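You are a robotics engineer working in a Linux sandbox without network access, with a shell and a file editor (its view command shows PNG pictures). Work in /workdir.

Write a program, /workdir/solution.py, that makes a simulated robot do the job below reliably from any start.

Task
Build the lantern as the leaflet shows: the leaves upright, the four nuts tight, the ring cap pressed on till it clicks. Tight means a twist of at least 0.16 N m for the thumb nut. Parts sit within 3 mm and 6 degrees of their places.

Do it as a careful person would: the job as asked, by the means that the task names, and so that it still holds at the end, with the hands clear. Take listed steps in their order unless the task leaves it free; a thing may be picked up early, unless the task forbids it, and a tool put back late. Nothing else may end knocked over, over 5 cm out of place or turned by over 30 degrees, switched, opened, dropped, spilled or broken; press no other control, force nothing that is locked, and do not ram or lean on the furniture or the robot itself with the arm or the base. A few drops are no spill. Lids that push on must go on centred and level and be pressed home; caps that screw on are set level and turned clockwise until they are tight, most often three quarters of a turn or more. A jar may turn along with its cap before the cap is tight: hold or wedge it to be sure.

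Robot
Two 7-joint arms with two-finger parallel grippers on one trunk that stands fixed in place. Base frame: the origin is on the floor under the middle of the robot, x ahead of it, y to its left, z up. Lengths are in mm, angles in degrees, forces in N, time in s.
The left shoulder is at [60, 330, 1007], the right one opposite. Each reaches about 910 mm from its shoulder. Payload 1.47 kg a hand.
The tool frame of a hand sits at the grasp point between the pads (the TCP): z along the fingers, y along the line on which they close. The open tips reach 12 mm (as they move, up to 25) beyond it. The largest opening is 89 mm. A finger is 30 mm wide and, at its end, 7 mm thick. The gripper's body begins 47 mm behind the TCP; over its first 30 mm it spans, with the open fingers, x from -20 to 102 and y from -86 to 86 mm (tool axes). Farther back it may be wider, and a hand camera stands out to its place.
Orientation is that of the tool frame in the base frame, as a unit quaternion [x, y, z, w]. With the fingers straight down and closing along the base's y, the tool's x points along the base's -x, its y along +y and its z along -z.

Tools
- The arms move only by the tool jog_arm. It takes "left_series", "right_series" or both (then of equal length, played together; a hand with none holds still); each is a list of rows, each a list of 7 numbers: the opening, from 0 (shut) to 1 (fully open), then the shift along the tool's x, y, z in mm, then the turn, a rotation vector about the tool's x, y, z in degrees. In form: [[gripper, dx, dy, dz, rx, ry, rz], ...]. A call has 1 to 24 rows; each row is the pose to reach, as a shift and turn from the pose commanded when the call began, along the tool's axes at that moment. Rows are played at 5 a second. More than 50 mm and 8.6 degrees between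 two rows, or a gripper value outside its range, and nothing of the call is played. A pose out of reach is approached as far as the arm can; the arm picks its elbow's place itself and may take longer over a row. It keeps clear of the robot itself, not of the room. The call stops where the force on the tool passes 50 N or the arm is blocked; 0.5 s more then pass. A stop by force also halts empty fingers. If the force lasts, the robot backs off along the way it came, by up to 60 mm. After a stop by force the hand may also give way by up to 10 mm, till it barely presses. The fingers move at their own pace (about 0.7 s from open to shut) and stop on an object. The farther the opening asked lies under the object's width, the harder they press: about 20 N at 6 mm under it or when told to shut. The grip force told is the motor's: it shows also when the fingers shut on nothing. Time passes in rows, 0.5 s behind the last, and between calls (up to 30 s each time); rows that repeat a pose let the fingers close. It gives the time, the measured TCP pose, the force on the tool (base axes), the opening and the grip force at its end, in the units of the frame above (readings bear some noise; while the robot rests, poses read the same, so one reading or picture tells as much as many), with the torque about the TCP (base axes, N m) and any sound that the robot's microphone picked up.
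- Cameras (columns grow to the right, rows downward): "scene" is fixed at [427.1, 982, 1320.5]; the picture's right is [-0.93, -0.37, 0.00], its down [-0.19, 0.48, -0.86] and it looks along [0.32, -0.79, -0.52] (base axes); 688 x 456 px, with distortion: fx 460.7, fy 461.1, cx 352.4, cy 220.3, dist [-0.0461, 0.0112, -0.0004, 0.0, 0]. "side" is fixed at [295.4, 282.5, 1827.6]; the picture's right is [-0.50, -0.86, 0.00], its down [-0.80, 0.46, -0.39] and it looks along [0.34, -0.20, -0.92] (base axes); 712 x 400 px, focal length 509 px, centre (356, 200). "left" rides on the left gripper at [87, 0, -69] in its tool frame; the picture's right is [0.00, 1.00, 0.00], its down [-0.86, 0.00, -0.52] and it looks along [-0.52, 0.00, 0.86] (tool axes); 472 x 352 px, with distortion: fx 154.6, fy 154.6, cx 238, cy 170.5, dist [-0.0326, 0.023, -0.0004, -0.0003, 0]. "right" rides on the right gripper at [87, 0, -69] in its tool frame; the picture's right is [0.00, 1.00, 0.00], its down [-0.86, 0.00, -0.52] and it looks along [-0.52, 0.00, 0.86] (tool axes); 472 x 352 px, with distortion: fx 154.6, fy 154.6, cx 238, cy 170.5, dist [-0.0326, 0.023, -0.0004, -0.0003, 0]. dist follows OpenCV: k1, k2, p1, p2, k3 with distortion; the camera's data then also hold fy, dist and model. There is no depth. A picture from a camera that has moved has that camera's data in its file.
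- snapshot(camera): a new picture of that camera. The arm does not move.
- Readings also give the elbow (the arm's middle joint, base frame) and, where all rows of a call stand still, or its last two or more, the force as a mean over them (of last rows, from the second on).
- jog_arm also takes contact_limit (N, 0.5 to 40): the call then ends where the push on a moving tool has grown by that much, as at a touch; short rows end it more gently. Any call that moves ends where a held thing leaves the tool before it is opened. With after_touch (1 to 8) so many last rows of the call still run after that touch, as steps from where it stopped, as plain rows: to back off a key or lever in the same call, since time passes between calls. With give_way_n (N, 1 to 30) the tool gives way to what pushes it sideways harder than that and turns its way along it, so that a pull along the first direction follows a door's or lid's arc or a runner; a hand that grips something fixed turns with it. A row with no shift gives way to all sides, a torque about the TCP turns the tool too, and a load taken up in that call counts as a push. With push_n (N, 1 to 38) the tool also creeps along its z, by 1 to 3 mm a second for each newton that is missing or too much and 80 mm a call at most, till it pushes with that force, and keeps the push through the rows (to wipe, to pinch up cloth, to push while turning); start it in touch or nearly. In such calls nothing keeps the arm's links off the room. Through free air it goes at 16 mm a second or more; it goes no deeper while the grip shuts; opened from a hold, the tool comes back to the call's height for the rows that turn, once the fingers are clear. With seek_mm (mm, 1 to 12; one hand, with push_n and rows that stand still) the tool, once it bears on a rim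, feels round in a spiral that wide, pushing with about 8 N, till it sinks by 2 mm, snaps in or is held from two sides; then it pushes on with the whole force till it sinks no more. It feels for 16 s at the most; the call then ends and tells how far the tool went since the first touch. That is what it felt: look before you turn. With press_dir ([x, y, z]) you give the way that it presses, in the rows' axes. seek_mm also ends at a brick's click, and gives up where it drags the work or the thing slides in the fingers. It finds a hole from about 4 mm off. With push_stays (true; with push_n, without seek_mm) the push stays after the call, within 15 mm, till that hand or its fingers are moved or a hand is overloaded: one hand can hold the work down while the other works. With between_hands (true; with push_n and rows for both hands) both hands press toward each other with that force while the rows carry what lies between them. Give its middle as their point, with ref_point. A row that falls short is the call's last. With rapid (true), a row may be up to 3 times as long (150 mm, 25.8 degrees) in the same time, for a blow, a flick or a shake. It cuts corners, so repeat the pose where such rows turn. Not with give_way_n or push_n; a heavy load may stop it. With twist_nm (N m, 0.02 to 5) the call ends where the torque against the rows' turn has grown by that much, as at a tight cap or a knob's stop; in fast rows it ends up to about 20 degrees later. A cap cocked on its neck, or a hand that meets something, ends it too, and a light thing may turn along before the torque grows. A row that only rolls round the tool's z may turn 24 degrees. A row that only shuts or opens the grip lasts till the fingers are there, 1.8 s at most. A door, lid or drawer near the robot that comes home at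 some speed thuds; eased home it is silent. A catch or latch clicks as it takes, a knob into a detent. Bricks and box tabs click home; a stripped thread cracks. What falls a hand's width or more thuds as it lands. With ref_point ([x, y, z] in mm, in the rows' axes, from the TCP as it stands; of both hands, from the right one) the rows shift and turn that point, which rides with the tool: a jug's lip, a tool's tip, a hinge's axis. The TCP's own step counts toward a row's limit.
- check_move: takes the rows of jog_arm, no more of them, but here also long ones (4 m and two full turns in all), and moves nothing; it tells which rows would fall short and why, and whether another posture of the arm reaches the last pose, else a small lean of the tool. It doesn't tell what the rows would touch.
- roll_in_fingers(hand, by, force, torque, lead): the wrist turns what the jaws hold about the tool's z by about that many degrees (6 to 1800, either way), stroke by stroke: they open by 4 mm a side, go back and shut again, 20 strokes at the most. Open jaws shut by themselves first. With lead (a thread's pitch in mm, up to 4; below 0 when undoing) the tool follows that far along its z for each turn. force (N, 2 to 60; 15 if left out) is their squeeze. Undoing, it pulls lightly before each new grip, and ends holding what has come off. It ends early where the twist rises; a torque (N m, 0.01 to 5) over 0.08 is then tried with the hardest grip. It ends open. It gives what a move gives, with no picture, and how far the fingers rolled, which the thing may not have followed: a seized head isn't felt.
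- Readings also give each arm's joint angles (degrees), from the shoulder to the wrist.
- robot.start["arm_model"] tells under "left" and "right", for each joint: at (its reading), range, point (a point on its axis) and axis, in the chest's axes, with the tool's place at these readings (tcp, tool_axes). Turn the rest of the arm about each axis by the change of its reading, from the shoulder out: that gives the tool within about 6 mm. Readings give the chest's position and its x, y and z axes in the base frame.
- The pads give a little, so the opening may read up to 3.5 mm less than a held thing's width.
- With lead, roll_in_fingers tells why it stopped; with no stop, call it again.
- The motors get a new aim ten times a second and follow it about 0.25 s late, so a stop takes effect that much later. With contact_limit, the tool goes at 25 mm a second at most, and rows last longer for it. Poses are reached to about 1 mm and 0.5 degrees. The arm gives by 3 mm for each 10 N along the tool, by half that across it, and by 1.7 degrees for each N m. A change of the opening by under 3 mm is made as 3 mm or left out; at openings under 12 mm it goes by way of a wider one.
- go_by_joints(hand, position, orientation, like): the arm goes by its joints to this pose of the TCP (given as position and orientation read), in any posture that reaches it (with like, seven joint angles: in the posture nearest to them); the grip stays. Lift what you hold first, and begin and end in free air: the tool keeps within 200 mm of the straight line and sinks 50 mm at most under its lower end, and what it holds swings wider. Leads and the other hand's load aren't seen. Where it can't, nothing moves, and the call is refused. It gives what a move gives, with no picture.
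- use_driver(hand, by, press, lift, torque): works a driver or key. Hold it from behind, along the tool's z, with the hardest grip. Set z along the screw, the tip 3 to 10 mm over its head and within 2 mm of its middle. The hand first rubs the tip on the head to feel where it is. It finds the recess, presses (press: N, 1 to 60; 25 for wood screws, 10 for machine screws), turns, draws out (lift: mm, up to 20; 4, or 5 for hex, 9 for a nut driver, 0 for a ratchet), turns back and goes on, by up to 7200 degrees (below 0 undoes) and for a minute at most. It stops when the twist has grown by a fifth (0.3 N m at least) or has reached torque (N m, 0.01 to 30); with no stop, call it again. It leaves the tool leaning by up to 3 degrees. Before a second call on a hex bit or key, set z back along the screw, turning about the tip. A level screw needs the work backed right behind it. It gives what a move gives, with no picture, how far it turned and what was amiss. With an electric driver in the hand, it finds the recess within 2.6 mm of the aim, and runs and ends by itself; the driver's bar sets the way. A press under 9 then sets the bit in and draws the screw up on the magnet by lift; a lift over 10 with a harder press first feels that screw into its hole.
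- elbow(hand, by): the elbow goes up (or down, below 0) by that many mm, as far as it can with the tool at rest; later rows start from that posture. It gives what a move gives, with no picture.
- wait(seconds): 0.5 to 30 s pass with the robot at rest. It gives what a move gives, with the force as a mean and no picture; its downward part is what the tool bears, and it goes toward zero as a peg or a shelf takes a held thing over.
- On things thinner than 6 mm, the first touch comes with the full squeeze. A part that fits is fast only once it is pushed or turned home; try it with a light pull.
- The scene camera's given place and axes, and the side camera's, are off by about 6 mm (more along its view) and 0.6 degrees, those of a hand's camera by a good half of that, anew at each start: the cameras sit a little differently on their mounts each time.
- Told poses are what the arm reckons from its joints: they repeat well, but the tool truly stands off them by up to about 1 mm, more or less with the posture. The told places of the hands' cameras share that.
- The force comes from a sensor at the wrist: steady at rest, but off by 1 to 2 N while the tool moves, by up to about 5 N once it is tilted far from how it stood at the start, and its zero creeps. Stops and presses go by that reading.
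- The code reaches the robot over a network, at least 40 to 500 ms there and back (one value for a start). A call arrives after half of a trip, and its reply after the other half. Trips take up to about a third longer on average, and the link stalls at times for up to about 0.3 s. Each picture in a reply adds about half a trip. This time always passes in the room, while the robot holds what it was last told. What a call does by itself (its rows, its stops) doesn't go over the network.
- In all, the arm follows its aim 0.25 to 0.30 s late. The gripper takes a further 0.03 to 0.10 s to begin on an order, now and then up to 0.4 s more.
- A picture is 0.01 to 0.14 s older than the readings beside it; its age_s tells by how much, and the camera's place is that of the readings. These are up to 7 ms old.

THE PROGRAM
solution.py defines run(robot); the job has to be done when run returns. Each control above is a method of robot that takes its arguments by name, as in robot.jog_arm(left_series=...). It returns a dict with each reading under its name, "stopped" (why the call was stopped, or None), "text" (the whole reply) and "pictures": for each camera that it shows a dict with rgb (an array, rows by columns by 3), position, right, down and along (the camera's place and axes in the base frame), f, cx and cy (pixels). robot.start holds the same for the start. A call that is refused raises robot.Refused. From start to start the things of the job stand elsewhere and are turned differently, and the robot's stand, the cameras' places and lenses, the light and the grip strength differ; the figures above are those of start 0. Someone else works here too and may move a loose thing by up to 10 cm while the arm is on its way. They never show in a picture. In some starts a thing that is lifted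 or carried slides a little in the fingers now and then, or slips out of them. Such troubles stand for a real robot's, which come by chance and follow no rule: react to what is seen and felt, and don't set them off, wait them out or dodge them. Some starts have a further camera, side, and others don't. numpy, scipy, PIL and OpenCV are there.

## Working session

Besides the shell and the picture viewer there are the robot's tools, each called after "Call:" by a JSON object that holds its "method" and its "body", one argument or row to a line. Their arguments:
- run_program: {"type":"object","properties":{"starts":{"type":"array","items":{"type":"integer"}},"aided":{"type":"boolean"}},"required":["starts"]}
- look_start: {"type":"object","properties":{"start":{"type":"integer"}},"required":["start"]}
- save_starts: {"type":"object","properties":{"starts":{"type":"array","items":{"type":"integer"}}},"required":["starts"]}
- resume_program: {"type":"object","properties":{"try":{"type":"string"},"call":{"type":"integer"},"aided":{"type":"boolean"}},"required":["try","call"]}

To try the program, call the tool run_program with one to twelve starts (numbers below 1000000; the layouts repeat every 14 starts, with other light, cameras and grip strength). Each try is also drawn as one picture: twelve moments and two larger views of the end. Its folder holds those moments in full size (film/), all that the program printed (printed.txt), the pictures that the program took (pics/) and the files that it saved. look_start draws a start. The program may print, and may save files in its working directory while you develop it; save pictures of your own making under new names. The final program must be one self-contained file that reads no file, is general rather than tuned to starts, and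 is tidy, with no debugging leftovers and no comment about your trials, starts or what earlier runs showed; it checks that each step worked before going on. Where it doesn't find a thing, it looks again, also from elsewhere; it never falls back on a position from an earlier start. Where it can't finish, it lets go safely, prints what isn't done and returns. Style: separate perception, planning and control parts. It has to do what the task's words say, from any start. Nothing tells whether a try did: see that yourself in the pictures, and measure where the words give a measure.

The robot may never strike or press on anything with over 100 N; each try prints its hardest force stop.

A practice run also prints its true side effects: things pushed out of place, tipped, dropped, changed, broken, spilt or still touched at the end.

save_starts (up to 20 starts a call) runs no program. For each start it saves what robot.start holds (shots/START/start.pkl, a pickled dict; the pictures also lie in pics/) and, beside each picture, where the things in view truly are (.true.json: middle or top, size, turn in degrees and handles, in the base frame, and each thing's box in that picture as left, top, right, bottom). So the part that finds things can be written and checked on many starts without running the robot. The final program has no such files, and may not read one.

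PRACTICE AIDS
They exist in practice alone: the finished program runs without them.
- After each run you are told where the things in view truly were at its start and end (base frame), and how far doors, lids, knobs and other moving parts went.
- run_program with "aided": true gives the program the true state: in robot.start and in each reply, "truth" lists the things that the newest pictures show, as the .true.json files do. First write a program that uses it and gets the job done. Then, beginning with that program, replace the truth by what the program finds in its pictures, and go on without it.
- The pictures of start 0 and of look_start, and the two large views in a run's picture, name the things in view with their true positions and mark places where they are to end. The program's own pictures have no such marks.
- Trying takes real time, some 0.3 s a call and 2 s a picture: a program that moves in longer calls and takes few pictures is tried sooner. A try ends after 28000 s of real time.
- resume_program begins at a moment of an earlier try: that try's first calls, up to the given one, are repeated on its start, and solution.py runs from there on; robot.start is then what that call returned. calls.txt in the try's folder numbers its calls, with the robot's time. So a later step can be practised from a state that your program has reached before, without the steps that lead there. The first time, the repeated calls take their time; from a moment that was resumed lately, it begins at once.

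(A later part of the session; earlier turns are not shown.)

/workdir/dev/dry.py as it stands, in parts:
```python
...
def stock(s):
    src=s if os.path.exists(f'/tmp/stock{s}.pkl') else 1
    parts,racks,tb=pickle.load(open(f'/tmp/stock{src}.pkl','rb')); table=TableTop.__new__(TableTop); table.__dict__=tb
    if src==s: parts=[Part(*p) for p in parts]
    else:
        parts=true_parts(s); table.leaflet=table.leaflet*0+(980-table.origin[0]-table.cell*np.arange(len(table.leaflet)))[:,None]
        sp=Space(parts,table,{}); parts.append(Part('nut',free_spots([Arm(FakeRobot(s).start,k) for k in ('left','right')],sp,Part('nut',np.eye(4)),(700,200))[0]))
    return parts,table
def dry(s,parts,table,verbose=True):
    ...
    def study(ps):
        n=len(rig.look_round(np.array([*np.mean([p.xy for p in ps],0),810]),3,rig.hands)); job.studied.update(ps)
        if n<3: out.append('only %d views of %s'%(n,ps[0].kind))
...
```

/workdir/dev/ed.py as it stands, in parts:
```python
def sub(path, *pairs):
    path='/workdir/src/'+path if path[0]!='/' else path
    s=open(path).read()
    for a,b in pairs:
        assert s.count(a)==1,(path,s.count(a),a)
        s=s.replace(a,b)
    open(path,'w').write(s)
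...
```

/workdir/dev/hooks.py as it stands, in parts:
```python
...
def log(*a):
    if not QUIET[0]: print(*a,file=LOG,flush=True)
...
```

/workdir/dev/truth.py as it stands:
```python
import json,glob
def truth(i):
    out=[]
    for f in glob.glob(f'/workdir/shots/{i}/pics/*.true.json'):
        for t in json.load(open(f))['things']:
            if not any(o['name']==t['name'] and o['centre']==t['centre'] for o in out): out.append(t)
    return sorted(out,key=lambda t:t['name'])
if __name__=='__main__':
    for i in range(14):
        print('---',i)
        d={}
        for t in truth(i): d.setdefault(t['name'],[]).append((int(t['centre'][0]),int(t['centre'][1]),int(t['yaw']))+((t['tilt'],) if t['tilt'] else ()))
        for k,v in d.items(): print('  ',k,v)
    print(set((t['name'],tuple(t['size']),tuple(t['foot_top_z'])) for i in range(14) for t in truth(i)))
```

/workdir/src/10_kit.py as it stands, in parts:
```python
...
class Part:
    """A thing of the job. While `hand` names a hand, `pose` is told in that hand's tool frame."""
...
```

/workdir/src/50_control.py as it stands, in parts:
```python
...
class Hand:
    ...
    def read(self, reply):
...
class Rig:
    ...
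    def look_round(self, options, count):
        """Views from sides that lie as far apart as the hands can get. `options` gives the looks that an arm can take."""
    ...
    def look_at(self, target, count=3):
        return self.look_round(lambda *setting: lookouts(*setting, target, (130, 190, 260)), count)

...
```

```bash
cd /workdir && cat dev/load.py | head -60; ls /tmp/stock*.pkl; cat dev/sum.py; cat dev/ed.py
```

```text
import sys,pickle,glob,time
sys.path.insert(0,'/workdir/dev')
for f in sorted(glob.glob('/workdir/src/[0-9]*.py')): exec(compile(open(f).read(),f,'exec'))
OFFLINE=True
exec(open('/workdir/dev/hooks.py').read())
from truth import truth
np.set_printoptions(precision=2,suppress=True,linewidth=200)
MOUNT=pose((87,0,-69),np.array([[0,1,0],[-0.8554,0,-0.518],[-0.518,0,0.8554]]).T)
NM={'lantern base':'base','lantern roof':'roof','corner post':'post','thumb nut':'nut','candle dish':'dish','lantern candle':'candle','ring cap':'cap','leaf pane':'pane'}
def true_parts(s): return [Part(NM[t['name']],upright(*t['centre'][:2],t['foot_top_z'][0],t['yaw'])) for t in truth(s%14)]
def survey_views(s,run='004'):
    cams={n:Camera(n) for n in ('left','right','scene')}; vs=[]
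    for side,pic in pickle.load(open(f'/workdir/runs/{run}_start{s}/survey.pkl','rb')):
        vs.append(View(cams[side],pic,{side:told_pose(pic)@inverse(MOUNT)} if side!='scene' else {},{side:88.8}))
    for c in cams.values(): learn_table_tint(c,[v for v in vs if v.camera is c])
    return vs
def overlay(v,parts,scenery=(),k=2,reach=2.5):
    im=cv2.resize(np.clip(v.image,0,255).astype(np.uint8)[:,:,::-1],None,fx=k,fy=k,interpolation=cv2.INTER_CUBIC).copy()
    ob=v.obstacles(dict.fromkeys([*parts,*scenery]))
    for p in parts:
        e=Edges(v,p,ob,reach)
        for u,m,w in zip(e.pixels,e.miss,e.weight):
            cv2.circle(im,tuple((((u+.5)*k-.5)*16).astype(int).tolist()),12,(0,255,0) if abs(m)<.9 and w>.2 else (0,0,255),-1,cv2.LINE_AA,4)
    return im
def tile(ims,cols,out='/workdir/view/a.png'):
    h=max(i.shape[0] for i in ims); w=max(i.shape[1] for i in ims)
    ims=[cv2.copyMakeBorder(i,0,h-i.shape[0],0,w-i.shape[1],0) for i in ims]
    while len(ims)%cols: ims.append(ims[0]*0)
    cv2.imwrite(out,np.vstack([np.hstack(ims[k:k+cols]) for k in range(0,len(ims),cols)]))
g8=lambda m: cv2.cvtColor(np.clip(m*255,0,255).astype(np.uint8),cv2.COLOR_GRAY2BGR)
def load_views(path):
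    d=undump(path); d['views']=[View(*v) for v in d['views']]; return d
/tmp/stock1.pkl
/tmp/stock11.pkl
/tmp/stock2.pkl
/tmp/stock3.pkl
/tmp/stock4.pkl
/tmp/stock5.pkl
/tmp/stock6.pkl
/tmp/stock7.pkl
/tmp/stock8.pkl
/tmp/stock9.pkl
"""One line per run: the steps, with what was unusual."""
import re,sys,glob
num=lambda s:[float(x) for x in re.findall(r'-?\d+\.?\d*(?:e-?\d+)?',s)]
runs=[r.split('/')[-1] for a in sys.argv[1:] for r in sorted(glob.glob(f'/workdir/runs/{a}*' if '_' not in a else f'/workdir/runs/{a}'))]
for run in runs:
    cur='# '+run; v=''
    for l in open(f'/workdir/runs/{run}/log.txt'):
        l=l.rstrip(); w=l.split()
        if not w: continue
        if l.startswith('=='): tag=w[1]
        elif w[0]=='PICK':
            m=re.search(r'\] (\w)\w+ cost (\d+).*tilt (\d+)',l); cur+=' |%s%s%s'%(w[1][:3],m[1].upper(),m[3] if m[3]!='0' else '')
        elif re.match(r'  v\d+ ',l): v=w[0]
        elif w[0]=='gauge':
            p=num(l[l.index('part'):l.index('base')]); s=num(l[l.index('sup'):])
            if w[1]!='0' and (abs(p[2])>3 or abs(p[4])>1.2) or abs(p[0])>3 or s[0]<0.42 or s[1]<0.52: cur+=' %s:g%s(%.0f,%.0f,%.0f°|%.0f,%.0f)'%(v,w[1],p[0],p[2],p[4],s[0]*100,s[1]*100)
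        elif w[0]=='lower': cur+=' %d'%round(float(w[2]))+('s' if (lambda p:(p[0]**2+p[1]**2)**.5>0.45*max(p[2],0)+0.6)(num(l[l.index('push'):])) else '')
        elif w[0]=='on_seat' and float(w[-1])<0.35: cur+=' %s:seen%s'%(v,w[-1])
        elif w[0]=='feel': cur+=' f'+w[1] if w[1]=='None' or abs(float(w[1]))>1.2 else ''
        elif w[0]=='weight': cur+=' w'+w[2] if float(w[2])>1.3 and w[1] in('post','pane') else ''
        elif w[0]=='FINISH': cur+=' |FIN'+w[1]
        elif w[0]=='set' : cur+='v'
        elif w[0]=='tight': cur+=' T%.0f'%(float(w[3])/100)+('' if w[1]=='0.25' else '!'+w[1])
        elif w[0]=='press' and 'heard' in l: cur+=' snap'+w[1]
        elif w[0]=='TROUBLE': cur+=' !!(%s %s %s)'%(tag,v,l[8:90])
        elif w[0]=='off': cur+='' if 'TOW' in cur[-9:] or max(map(abs,num(l[l.index(' d ['):])[:3]))<3 else ' !off'
        elif w[0] in('LOST','NO','move','pull','Traceback'): cur+=' !'+re.sub(r'\s+',' ',l.strip())[:70]
        elif w[0]=='STOCK' and '{}' not in l: cur+=' STOCK'+l[l.index('{'):]
        elif w[0]=='TOW': cur+=' |TOW'+w[-3][0].upper()+w[-1]
        elif w[0]=='confirm' and float(w[-1])<0.5: cur+=' ?%s%s'%(w[1],w[-1])
        elif w[0]=='leads' and min(num(l) or [1])<0.5: cur+=' '+l.strip()
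        elif 'heard' in l: cur+=' ['+l[l.index('heard'):][:30]+']'
    print(cur)
def sub(path, *pairs):
    path='/workdir/src/'+path if path[0]!='/' else path
    s=open(path).read()
    for a,b in pairs:
        assert s.count(a)==1,(path,s.count(a),a)
        s=s.replace(a,b)
    open(path,'w').write(s)
def cut(path,a,b,new):
    path='/workdir/src/'+path if path[0]!='/' else path
    s=open(path).read(); i=s.index(a); j=s.index(b,i) if b else len(s); open(path,'w').write(s[:i]+new+s[j:])
```

```bash
cd /workdir && python3 - <<'E'
exec(open('dev/ed.py').read())
sub('/workdir/dev/dry.py',("len(rig.look_round(np.array([*np.mean([p.xy for p in ps],0),810]),3,rig.hands))","len(rig.look_at(np.array([*np.mean([p.xy for p in ps],0),810]),3))"),
 ("Part('nut',np.eye(4)),(700,200))","12,(700,200))"))
E
export OMP_NUM_THREADS=1; (python3 dev/dry.py 0 1 2 3 4 5 6 > /tmp/d1.txt 2>&1 &) ; python3 dev/dry.py 7 8 9 10 11 12 13 > /tmp/d2.txt 2>&1; sleep 20; cat /tmp/d1.txt /tmp/d2.txt
```

```text
0 OK 23s [inf/93] canL>/0 nutL>/1 nutR>/2 nutL>/3 TOWR(603,110,27) [43/42] disL/15 canL/10 posR6/10 posR30/18 posR6/23 posR30/23 panL/12 panL/12 panL/14 panL/8 rooR12/11 nutL/15 nutL/16 nutR/17 nutL36>/21 nutL/21 capL/6
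1 OK 19s [inf/71] nutL>/4 nutR>/3 canL>/0 TOWL(597,142,-17) [33/41] disL/14 canL/8 posR12/22 posR24/17 posR42/34 posR>/4 posL/6 panL6/17 panL6/10 panL12/18 panL6/9 rooR18/14 nutL/16 nutL/16 nutL/17 nutL/19 capL/2
2 OK 27s [inf/90] disL>/1 nutL>/6 nutR>/2 nutL>/1 TOWL(585,57,21) [47/44] disL/14 canL/13 posR/9 posR/7 posR18/14 posR24/21 panL/13 panL/6 panL/14 panL6/9 rooR/7 nutL/18 nutR/18 nutL/19 nutR24>/17 nutL/24 capL/2
3 OK 21s [inf/94] disL>/2 nutR>/3 nutL>/3 canL>/2 TOWL(576,49,-41) [51/50] disL/15 canL/10 posR/8 posR/3 posR18/16 posR24>/15 posL/6 panL/11 panL/12 panL/13 panL/12 rooR/3 nutL/16 nutR/18 nutR/19 nutL/21 capL/2
4 OK 26s [inf/91] disL>/1 nutL>/2 nutL>/2 TOWL(577,28,43) [54/55] disL/15 canL/11 posR/9 posR/5 posR18/14 posR12/15 panL/12 panL/3 panL/14 panL/15 rooR/3 nutL/15 nutL/19 nutR/25 nutR12>/10 nutL/21 capL/2
5 OK 21s [inf/64] nutR>/1 nutL>/3 TOWL(603,109,27) [43/42] disL42>/55 disL/18 canL/9 posR6/11 posR24/16 posR12/22 posR30/27 panL/11 panL/4 panL/10 panL/4 rooR12/9 nutL/17 nutR/17 nutL/18 nutR48>/30 nutL/22 capL/3
6 OK 20s [inf/67] disL>/0 nutL>/1 nutL>/1 TOWL(600,193,22) [37/39] disL/14 canL/10 posR24/20 posR12/10 posR36/25 posL30/41 panL/13 panL/6 panL6/17 panL6/9 rooL18/11 nutL/17 nutL/17 nutL/17 nutL/18 capL/2
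7 OK 22s [inf/49] TOWR(559,-50,7) [32/26] disL12>/12 disL/15 canL6>/9 canL/10 posR/6 posR/5 posR/9 posR6/12 panL/14 panL/5 panL12/18 panL12/13 rooR30/31 nutL/17 nutL/17 nutL/18 nutR/20 capL/2
8 OK 24s [inf/175] disL>/3 nutL12>/10 nutR>/5 nutL>/2 TOWL(606,57,43) [118/95] disL/15 canL/13 posR/10 posR/7 posR24/15 posR24/18 panL6/13 panL12/24 panL6/25 panL6/8 rooR6/7 nutL/16 nutL/17 nutR/17 nutR30>/19 nutL/28 capL/2
9 OK 19s [inf/51] nutL>/2 TOWL(598,159,19) [35/35] disL/14 canL/12 posR30/21 posR12/22 posR18/21 posR18>/12 posL/8 panL/12 panL/13 panL/13 panL/6 rooR18/13 nutL/17 nutL/17 nutL/20 nutL/26 capL/2
10 OK 23s [inf/97] disL>/2 nutL>/2 nutL>/1 TOWL(604,109,-31) [35/42] disL/15 canL/10 posR/13 posR24/21 posR24/28 posR36/22 panL/11 panL/5 panL/12 panL/11 rooL12/10 nutL/16 nutL/17 nutL/17 nutR12>/10 nutL/18 capL/2
11 OK 17s [inf/72] disL>/0 nutR>/2 nutL>/0 TOWL(584,34,-20) [36/33] disL/14 canL/10 posR/8 posR6/7 posR12/15 posR24/20 panL/9 panL6/20 panL6/16 panL12/21 rooR48/36 nutL/15 nutL/17 nutL/17 nutR/19 capL/4
12 OK 23s [inf/88] nutL>/3 nutL>/1 TOWL(576,52,-39) [49/49] disL30>/20 disL/13 canL/13 posR/8 posR/8 posR24/15 posR12/14 panL/12 panL/11 panL/12 panL/5 rooR/5 nutL/15 nutL/15 nutR/17 nutR36>/21 nutL/19 capL12/10
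13 OK 22s [inf/95] disR>/2 nutL>/1 nutL>/11 nutL>/2 nutL>/2 TOWL(587,91,24) [45/42] disL/18 canL/13 posR/8 posR6/12 posR24/15 posR30/19 panL6/17 panL6/9 panL12/18 panL12/11 rooR6/8 nutL/15 nutL/16 nutL/20 nutL/20 capL/3
```

```bash
cd /workdir && python3 dev/sum.py 018 | cut -c1-900; grep -n -A45 'PICK pane' runs/018_start25/log.txt | grep -v -E 'confirm|sighting' | cut -c1-230 | head -120
```

```text
# 018_start14 |nutL 0v |nutL 0v |canL 1v |TOWR18 |disL 0 |canL 0 |posR6 30s 0s 0 |posR 142 4 5s 2 0s |posR30 !LOST r t 699.0 [ 660.9 -232.4 1058.9] d [-1.09 0.01 0.78] F [-1.4 -0.1 !!(c06 v021 Trouble('the post has left the fingers')) STOCK{'post': 1} t 893.5 |posR30 0 !!(c08 v025 Trouble('no post is to be found')) STOCK{'post': 1} t 1147.3 !!(c09 v026 Trouble('no post is to be found')) STOCK{'post': 1} t 1320.1 !!(c10 v027 Trouble('no post is to be found')) !off STOCK{'post': 1} t 1494.2 !!(c11 v028 Trouble('no post is to be found')) !off STOCK{'post': 1} t 1669.0 !!(c12 v029 Trouble('no post is to be found')) STOCK{'post': 1} t 1845.5 !!(c13 v030 Trouble('no post is to be found'))
# 018_start21 !off |TOWR0 |disL12 1v |disL 0 |canL6 1v |canL 0 |posR 82s 38s 0 |posR 2 0 |posR !off 144 144 146 146 144 17s 0 |posR6 0 !off |panL !off 0 !off |panL 0 |panL12 0 |panL12 ?pane0.41 0 |rooR30 !off 0 |nutL 0 T22 |nutL 1s 0 T22 |nutL 0 T22 |nutR 2s 0s 0 !off T22 |capL 2 0 snap-0.3
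# 018_start25 |disL 0v |nutR 0v |nutL 0v |TOWL18 |disL v009:g0(-0,-0,0°|34,91) 0 |canL 0 |posR 0 |posR6 102s 61s 0 |posR6 0 v023:seen0.27 |posL18 0 |panL v028:g0(4,0,-0°|47,69) 120 120 120 120 120 120 120 v029:g3(0,0,5°|47,71) 115 115 115s 116 117s 115 115 114 115 115 116s 115 117s 117s 116s 117s 115s 114 114 114 114 114 114s 114 114s 114s !off 114s 113s 113 !!(c08 v029 Trouble("the pane doesn't go into its place")) 27 27 27 27 27 17 17 17s 17 17s 17s 17 17 17 17 17 16 17 17 17 16s 16 16s 16 !!(c09 v029 Trouble("the pane doesn't go back into its rack")) 27 27 27 27 17 17 17 16s 17s 16 16s 17 17 17 17 16 16 !off 16s 16 17 17 17s 16s 17 16s 16s !off 16 !off !!(c10 v029 Trouble("the pane doesn't go back into its rack")) !off 27 28 27 27 28 16 16 16s 16s 16 16s 16 17 17 16s 16s 16 16 16 !off 16 16 17s 17 16s 16s 16s !off 16s !off 16s 16s !off !!(c11 v029 Trouble("the pane doesn't go back int
# 018_start29 |nutL -1v |nutR !off ?nut0.01 !!(c01 v003 Trouble("the nut isn't where it was")) ?nut0.00 |canL 0v |nutL 0v |TOWL0 |disL 0 |canL 0 !off |posR6 142 47s 0 |posR24 f2.7 96s 4s 3s 3 2 |posR24 1s 2 0 |posR42 f1.3 2s 0 |panL6 50s 6s 0 |panL12 0 |panL12 0s 0 |panL6 1 0 |rooR18 0 |nutL 4 5 4 0s 0 !off T22 |nutL 1 !off T22 |nutL 4 5 4 0s 0 T22 |nutL !LOST l t 2310.8 [588.3 291.6 963.6] d [-0.73 0.48 -0.04] F [0.2 0.9 0. !!(c17 v051 Trouble('the nut has left the fingers')) |nutL 4 6 5s 4 0s 0 T22 |capL 6 7 6 5 5 6s 6 6 v057:g0(-1,-0,0°|36,73) 5 6 6 1 snap-0.3
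# 018_start30 |disL 0v |nutL 0v |nutR !LOST r t 204.9 [ 734.3 -270.4 952.3] d [-0.7 -0.4 0.1] F [ 0. -0.4 -0. !!(c01 v004 Trouble('the nut has left the fingers')) ?pane0.45 |nutL 0v |TOWL18 ?base0.47 ?base0.27 ?base0.27 ?base0.28 ?base0.27 |disL !LOST l t 416.9 [631. 465.5 927.3] d [-1. 0.1 -0.01] F [0. 1. 0.] M [-0 !!(c03 v009 Trouble('the dish has left the fingers')) |disL 2s 0 |canL 0 |posR 142 1 0 |posR 41 24 7s 0 !off |posR18 43s 8s 3s 0 !off |posR24 !off 38s 4s -1 v030:seen0.32 !off |panL f6.3 0 |panL6 0 |panL 0 |panL6 0 |rooR 0 |nutL 0 T22 |nutL 0s 0 T22 |nutR 0 T22 |nutR24 !LOST r t 2218.4 [ 830.2 -188.1 797.8] d [ 0.21 -0.32 0.42] F [-1. 0.2  !!(c18 v053 Trouble('the nut has left the fingers')) |nutR24 ?nut0.30 !!(c19 v055 Trouble("the nut isn't where it was")) ?nut0.45 |nutR24 ?nut0.35 !!(c20 v057 Trouble("the nut isn't where it was")) |nutR24 ?nut0.38 !!(c21 v059 Trouble("the 
# 018_start36 |disL 0v |nutL12 !LOST l t 148.9 [716.3 464.9 821.5] d [ 0.18 0.94 -0.12] F [ 0.8 0.1 -0 !!(c01 v003 Trouble('the nut has left the fingers')) ?pane0.34 !!(c02 v004 Trouble("the base can't be brought within reach")) ?pane0.00 |nutR 1v |nutL 0v |TOWL30 ?pane0.49 |TOWL0 |disL 0 |canL 0 |posR6 0 |posR 0 |posR30 0 |posR30 v030:g0(0,-0,-0°|39,74) 126s 4s 2 3s 3 2 3 2s v031:seen0.23 |panL6 f5.9 0 |panL6 0 |panL6 0 |panL12 0 |rooR12 v046:g0(1,-0,-0°|11,50) f15.2 0 |nutL 0 T22 |nutL 4 3s 0 T22 |nutR 4 6 4 1 T22 |nutR30 0v |nutL 4 0s 0 T22 |capL 0 snap0.1
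# 018_start60 |disL 0v |nutL 0v |nutL 0v |TOWL12 ?pane0.48 |disL 0 |canL 0 |posR !off 48 26s 0 |posR 146 146 146 146 146 144 144 144 145 146 146 141s 97s 86s 35s 3s 2s 0 |posR12 !LOST r t 767.3 [ 620.5 -404.6 1056.8] d [ 0.64 -0.01 0.26] F [ 0.1 -0. !!(c06 v022 Trouble('the post has left the fingers')) STOCK{'post': 1} t 973.1 |posR12 2 0 0 v026:seen0.22 !off !!(c08 v026 Trouble('no post is to be found')) STOCK{'post': 1} t 1252.2 !!(c09 v027 Trouble('no post is to be found')) STOCK{'post': 1} t 1437.4 !!(c10 v028 Trouble('no post is to be found')) STOCK{'post': 1} t 1619.7 !!(c11 v029 Trouble('no post is to be found')) STOCK{'post': 1} t 1802.7 !!(c12 v030 Trouble('no post is to be found')) STOCK{'post': 1} t 1988.8 !!(c13 v031 Trouble('no post is to be found'))
# 018_start61 |nutR !LOST r t 107.0 [ 524.1 -270.3 968.3] d [-0.9 -0.3 -0.14] F [-0.4 -0.1  !!(c01 v002 Trouble('the nut has left the fingers')) |nutL -1v |TOWL0 |disL36 2v |disL 2 0 |canL !LOST l t 477.0 [531.1 596.7 909.6] d [-0.67 0.02 -0.06] F [ 0.2 0.1 -0 !!(c04 v012 Trouble('the candle has left the fingers')) |canL 0 |posR 0 |posR24 2 |posR12 8s 2 0 |posR30 0 |panL 0 |panL 0 |panL 0 |panL 0 |rooR12 0 |nutR 0 T22 |nutL 1s 0 T24 |nutL !LOST l t 2010.8 [703.8 239.7 793.3] d [ 0.24 0.3 -0.14] F [ 0.3 1.5 -0 !!(c17 v049 Trouble('the nut has left the fingers')) !off |nutL 4 4 4 4s 0 T22 |nutR48 1v |nutL 4 0s !off 0 T22 |capL !off 3 0 snap-0.8 !off
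192:PICK pane [726.82 331.18] left cost 14 head -11 -> -105 tilt 0 to [522.7  54.  762. ]
193-  v027 pre_pane pane est-true [0.7 1.1 0.4] yaw -0.2 tilt 1 foot 746.0
195-  shut l t 797.3 [727.4 328.4 855.6] d [ 0.  -0.7  0.2] F [ 0.  -1.1 -0.1] M [-0.1   0.02  0.  ] w 2.8
196-  weight pane 0.50
197-  watcher 270 240 facing -105
198-  off r t 810.7 [ 523.7 -179.2 1048.4] d [ 0.71 -0.87 -1.7 ] F [ 0.2  0.4 -0.2] M [-0.02  0.    0.  ] w 40.3
199-  v028 gauge_pane pane est-true [ 0.1 -1.7 -0.4] yaw 0.1 tilt 0 foot 916.0 base est-true [ 0.7 -0.1] yaw -0.1 tilt 0 foot 740.0
200-  gauge 0 part [ 4.14  0.59  0.    0.05 -0.   -0.04] base [ 0.93 -0.78 -0.    0.   -0.    0.24] sup [0.47 0.69] [0.37 0.36 0.34 0.31]
201-  stopped l t 822.0 [517.2  49.5 991.4] d [ 1.1  -0.94  0.1 ] F [ 0.1  0.  -0.1] M [0.06 0.01 0.  ] w 2.8 stopped in row 14 (left hand): the force on the tool changed by as much as was asked; the commanded pose now lies on the
202-  feel -0.2 [-0.7  0.6  3.8]
203-  stopped l t 830.1 [523.7  48.  991.2] d [ 0.84 -0.62 -0.1 ] F [-0.3  0.2  0.4] M [ 0.02 -0.06  0.  ] w 2.8 stopped in row 11 (left hand): the force on the tool changed by as much as was asked; the commanded pose now lies on 
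204-  lower h 119.8 push [-1.1  0.9  4.4] offset [0. 0. 0.]
205-  stopped l t 834.8 [524.8  48.  990.9] d [ 0.64 -0.62 -0.08] F [-0.1  0.1  0.8] M [ 0.03 -0.02  0.  ] w 2.8 stopped in row 6 (left hand): the force on the tool changed by as much as was asked; the commanded pose now lies on t
206-  lower h 119.5 push [-0.2  0.9  4.4] offset [1.3 0.  0. ]
207-  stopped l t 839.5 [524.8  48.9 991.1] d [ 1.29 -0.84 -0.06] F [0.  0.5 0.3] M [-0.04 -0.02 -0.01] w 2.8 stopped in row 7 (left hand): the force on the tool changed by as much as was asked; the commanded pose now lies on the 
208-  lower h 119.7 push [0.3 0.8 4.1] offset [0.65 1.13 0.  ]
209-  stopped l t 844.2 [523.5  49.3 991.2] d [ 1.29 -0.44  0.08] F [0.  0.5 0.4] M [-0.05  0.   -0.01] w 2.8 stopped in row 6 (left hand): the force on the tool changed by as much as was asked; the commanded pose now lies on the 
210-  lower h 119.7 push [0.4 0.4 3.4] offset [-0.65  1.13  0.  ]
211-  stopped l t 848.7 [522.6  47.9 991.2] d [ 1.04 -0.72  0.08] F [ 0.  -0.2  0.1] M [ 0.06 -0.01 -0.01] w 2.8 stopped in row 7 (left hand): the force on the tool changed by as much as was asked; the commanded pose now lies on t
212-  lower h 119.8 push [-0.2  0.6  3.7] offset [-1.3  0.   0. ]
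213-  stopped l t 853.2 [523.4  46.7 991.2] d [ 1.19 -0.79 -0.02] F [0.2 0.  0.2] M [0.06 0.02 0.  ] w 2.8 stopped in row 6 (left hand): the force on the tool changed by as much as was asked; the commanded pose now lies on the row
214-  lower h 119.8 push [0.5 0.5 3.9] offset [-0.65 -1.13  0.  ]
215-  stopped l t 857.9 [524.3  46.2 991.1] d [ 0.79 -1.29 -0.12] F [-0.1  0.1  0.3] M [ 0.04 -0.04  0.  ] w 2.8 stopped in row 7 (left hand): the force on the tool changed by as much as was asked; the commanded pose now lies on t
216-  lower h 119.6 push [-0.5  0.4  4.2] offset [ 0.65 -1.13  0.  ]
217-  watcher 255 280 facing -105
218-  v029 gauge_pane pane est-true [0.3 2.2 0.1] yaw 0.0 tilt 0 foot 898.0 base est-true [ 1.4 -1.1] yaw 0.1 tilt 0 foot 740.0
219-  gauge 3 part [0.36 0.14 0.01 0.04 5.42 0.  ] base [-0.41 -0.02 -0.    0.   -0.   -0.04] sup [0.47 0.71] [0.34 0.32 0.25 0.37]
220-  stopped l t 869.5 [522.3  48.1 986.5] d [-0.2  -0.25 -0.02] F [ 0.2 -0.5  0. ] M [0.08 0.01 0.  ] w 2.8 stopped in row 12 (left hand): the force on the tool changed by as much as was asked; the commanded pose now lies on the
221-  lower h 115.0 push [-0.5 -0.9  3.1] offset [0. 0. 0.]
222-  stopped l t 873.7 [524.5  48.5 986.8] d [ 0.7   0.15 -0.12] F [ 0.  -0.3  0.8] M [ 0.06 -0.07 -0.02] w 2.8 stopped in row 4 (left hand): the force on the tool changed by as much as was asked; the commanded pose now lies on t
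223-  lower h 115.4 push [ 0.1 -0.7  4. ] offset [1.3 0.  0. ]
224-  stopped l t 878.1 [524.5  51.1 987. ] d [ 1.35  1.62 -0.01] F [ 2.3 -0.4 -0.3] M [ 0.11 -0.29 -0.15] w 3.1 stopped in row 5 (left hand): the force on the tool changed by as much as was asked; the commanded pose now lies on t
225-  lower h 115.3 push [ 2.3 -0.1  3.7] offset [0.65 1.13 0.  ]
226-  stopped l t 882.5 [525.4  50.1 987.1] d [ 1.75  0.64 -0.1 ] F [ 2.1  0.3 -0.3] M [ 0.06 -0.21 -0.12] w 2.8 stopped in row 5 (left hand): the force on the tool changed by as much as was asked; the commanded pose now lies on t
227-  lower h 115.6 push [ 1.6 -0.8  3.6] offset [1.15 1.1  0.  ]
228-  stopped l t 886.7 [521.7  48.7 989.3] d [-0.15 -0.78 -0.12] F [-0.4 -2.2 -0.5] M [-0.15 -0.01 -0.02] w 2.8 stopped in row 4 (left hand): the force on the tool changed by as much as was asked; the commanded pose now lies on t
229-  lower h 116.8 push [-0.9 -2.1  0.5] offset [-0.65  1.13  0.  ]
230-  stopped l t 891.5 [522.   48.7 986.7] d [ 0.34 -0.32  0.08] F [-0.6 -2.8  0.6] M [-0.07  0.04  0.  ] w 2.8 stopped in row 6 (left hand): the force on the tool changed by as much as was asked; the commanded pose now lies on t
231-  lower h 115.2 push [-1.1 -2.   3.8] offset [-0.85  0.67  0.  ]
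232-  stopped l t 895.7 [521.5  48.4 986.5] d [ 0.3   0.05 -0.01] F [-0.5 -1.   0.9] M [ 0.04 -0.08 -0.02] w 2.8 stopped in row 5 (left hand): the force on the tool changed by as much as was asked; the commanded pose now lies on t
233-  lower h 114.8 push [-0.8 -0.4  4. ] offset [-1.3  0.   0. ]
234-  stopped l t 900.0 [522.3  47.5 986.1] d [ 0.45  0.27 -0.04] F [ 0.1 -0.3  0.2] M [0.15 0.   0.  ] w 2.8 stopped in row 4 (left hand): the force on the tool changed by as much as was asked; the commanded pose now lies on the 
235-  lower h 114.5 push [-0.1 -0.2  3.8] offset [-0.65 -1.13  0.  ]
236-  stopped l t 904.2 [522.8  47.2 986.6] d [-0.35 -0.03 -0.12] F [-0.1 -0.3 -0.2] M [ 0.1  -0.06 -0.01] w 2.8 stopped in row 4 (left hand): the force on the tool changed by as much as was asked; the commanded pose now lies on t
237-  lower h 115.1 push [-0.5  0.1  3.1] offset [ 0.65 -1.13  0.  ]
```

```bash
cd /workdir && cat > dev/st_d.py <<'E'
import re,glob,sys,numpy as np
num=lambda s:[float(x) for x in re.findall(r'-?\d+\.?\d*(?:e-?\d+)?',s)]
out={}
for f in sorted(sum([glob.glob(f'/workdir/runs/{a}_*/log.txt') for a in sys.argv[1:]],[])):
    L=open(f).read().split('\n'); kind=None
    for i,l in enumerate(L):
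        if l.startswith('PICK'): kind=l.split()[1]; first=True; dd=None
        if l.startswith('  feel') and L[i-1].startswith('  stopped'):
            s=L[i-1]; dd=np.array(num(s[s.index(' d ['):])[:2]); F=np.array(num(s[s.index(' F ['):])[:2])
        if l.startswith('  lower') and first and dd is not None:
            first=False; h=float(l.split()[2]); out.setdefault(kind,[]).append((np.hypot(*dd),h))
for k,v in out.items():
    v=np.array(v); ent={'post':140,'pane':112,'roof':18,'nut':3.5,'dish':3.5,'candle':12}[k]; bad=v[:,1]>ent
    print(k,len(v),'|d| pct 50/75/90/max',np.percentile(v[:,0],[50,75,90,100]).round(2),'held at entry',bad.sum(),'d of those',v[bad,0].round(1))
E
python3 dev/st_d.py 016 017 018
```

```text
dish 8 |d| pct 50/75/90/max [0.53 0.78 1.08 1.1 ] held at entry 0 d of those []
candle 8 |d| pct 50/75/90/max [0.56 0.69 0.79 0.86] held at entry 0 d of those []
post 30 |d| pct 50/75/90/max [0.43 0.62 0.85 1.31] held at entry 5 d of those [0.3 0.8 0.8 0.6 0.9]
pane 21 |d| pct 50/75/90/max [0.49 0.7  0.91 1.45] held at entry 1 d of those [1.4]
roof 5 |d| pct 50/75/90/max [0.6  0.73 0.77 0.8 ] held at entry 0 d of those []
nut 19 |d| pct 50/75/90/max [0.46 0.76 0.97 1.22] held at entry 8 d of those [1.1 0.5 0.4 0.5 1.2 0.2 0.8 0.9]
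```

```bash
cd /workdir && cat > dev/st_g.py <<'E'
import re,glob,sys,numpy as np
np.set_printoptions(precision=1,suppress=True,linewidth=200)
num=lambda s:[float(x) for x in re.findall(r'-?\d+\.?\d*(?:e-?\d+)?',s)]
rows={'pane':[],'post':[]}
for f in sorted(sum([glob.glob(f'/workdir/runs/{a}_*/log.txt') for a in sys.argv[1:]],[])):
    L=open(f).read().split('\n'); kind=None; cur=None
    for i,l in enumerate(L):
        if l.startswith('PICK'): kind=l.split()[1]; cur=None; w=None
        if kind not in rows: continue
        if l.startswith('  watcher'): a=num(l); w=(abs(np.sin(np.radians(a[0]-a[2]))),a[2])
        if l.startswith('  gauge') and cur is None and w and 'est-true' in L[i-1]:
            p=num(l[l.index('part'):]); e=L[i-1].split('est-true'); d=np.array(num(e[1])[:2])-np.array(num(e[2])[:2]); h=np.radians(w[1])
            cur=[w[0],p[0],p[4],d@[np.cos(h),np.sin(h)],d@[-np.sin(h),np.cos(h)],None,None]; rows[kind].append(cur)
        if cur and l.startswith('  feel') and l.split()[1]!='None': cur[5]=float(l.split()[1])
        if cur and l.startswith('  lower') and cur[6] is None: cur[6]=float(l.split()[2])
for k,v in rows.items():
    v=np.array([r for r in v if None not in r]); v=v[v[:,0].argsort()]; print(k,'sine, shift along, swing, err along, err across, feel, first h'); print(v.T)
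E
python3 dev/st_g.py 018
```

```text
pane sine, shift along, swing, err along, err across, feel, first h
[[  0.2   0.3   0.4   0.5   0.7   0.8   0.8   0.8   0.9   0.9   0.9   0.9   0.9   0.9   0.9   0.9   1.    1.    1.    1.    1. ]
 [ -0.8   4.1   1.2   0.7   0.2  -0.3  -1.9   0.5  -0.5   0.5  -0.7  -0.4  -0.9   0.3   0.1   0.7   1.3  -0.6  -0.6   0.5  -0.9]
 [  0.   -0.   -0.    0.    0.    0.   -0.   -0.    0.   -0.   -0.   -0.    0.    0.    0.    0.    0.    0.    0.   -0.   -0. ]
 [ -1.1   1.7   1.8   1.    0.3   1.   -3.2  -0.1  -1.2  -0.4  -1.2  -0.5  -1.5  -0.5   0.7   1.2  -0.5   0.2  -0.4   1.3  -1.1]
 [ -0.2  -0.2  -0.5   0.7   0.5  -0.3  -0.4   1.6   0.1   1.3   0.8   0.3   0.7   0.2  -1.1   0.2  -0.2  -0.3   0.6   1.5  -0.6]
 [ -0.4  -0.2  -0.1  -0.   -0.2   0.8   6.3   1.    0.7   0.8  -0.3  -0.    0.8   0.7   0.3   0.2   5.9   0.    0.1   0.4   0.2]
 [  0.2 119.8  50.4  -0.2   0.1   1.4   0.2  -0.4   0.   -0.2  -0.1  -0.1   0.   -0.1  -0.2  -0.2  -0.1   0.    0.    0.    0.2]]
post sine, shift along, swing, err along, err across, feel, first h
[[  0.1   0.2   0.3   0.4   0.5   0.5   0.6   0.7   0.7   0.9   0.9   0.9   0.9   0.9   0.9   0.9   0.9   1.    1.    1.    1.    1.    1.    1.    1.    1.    1.    1.    1.    1. ]
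 [  0.8   0.3  -0.2   1.6  -0.   -1.1  -1.5  -0.2  -0.2   1.6  -1.2   0.3  -0.    0.3   1.8  -0.4   0.6   0.4  -0.2  -2.    0.5   0.2  -1.   -0.7  -0.7   0.6   0.4   0.8  -1.1   1.1]
 [  0.   -0.   -0.   -0.    0.   -0.    0.    0.   -0.   -0.    0.    0.7  -0.   -0.   -0.    0.   -0.    0.1   0.    0.   -0.   -0.    0.    0.   -0.   -0.   -0.   -0.    0.   -0. ]
 [  0.7   0.9   0.1   0.8  -0.1  -1.9   0.3   2.   -0.3   2.6   0.9   0.3  -1.7  -0.5   2.1  -0.5  -0.2   1.7   0.   -0.9   0.1  -0.3   0.   -0.1  -0.5   0.8   0.5   1.5  -0.    1.4]
 [ -1.1   0.9   0.7  -0.1  -1.3   0.3   0.2  -0.2   1.1   0.6   0.1  -1.2   0.1  -0.2  -0.3  -1.5  -0.    1.9  -0.8   1.4  -0.3  -0.3  -0.1  -0.2  -1.2  -1.   -0.6   1.    0.3  -0.5]
 [ -0.3   0.9  -0.    0.4   0.4   0.1   2.7   0.5   0.5  -0.    0.1   1.3   0.7  -0.1   0.6   0.6   0.5   0.6   0.    1.2  -0.2  -0.2   0.1   0.3   1.1   0.1   0.4   0.1   0.9   0.3]
 [ 40.9   8.1 144.2 142.1   0.    0.   95.5  -0.1 146.    0.8 141.9   2.3  -0.1   1.6   0.4 142.   43.1  47.5  -0.1   2.   82.3   1.7  -0.1 101.8  -0.2   0.2 125.6  30.    0.1  38. ]]
```

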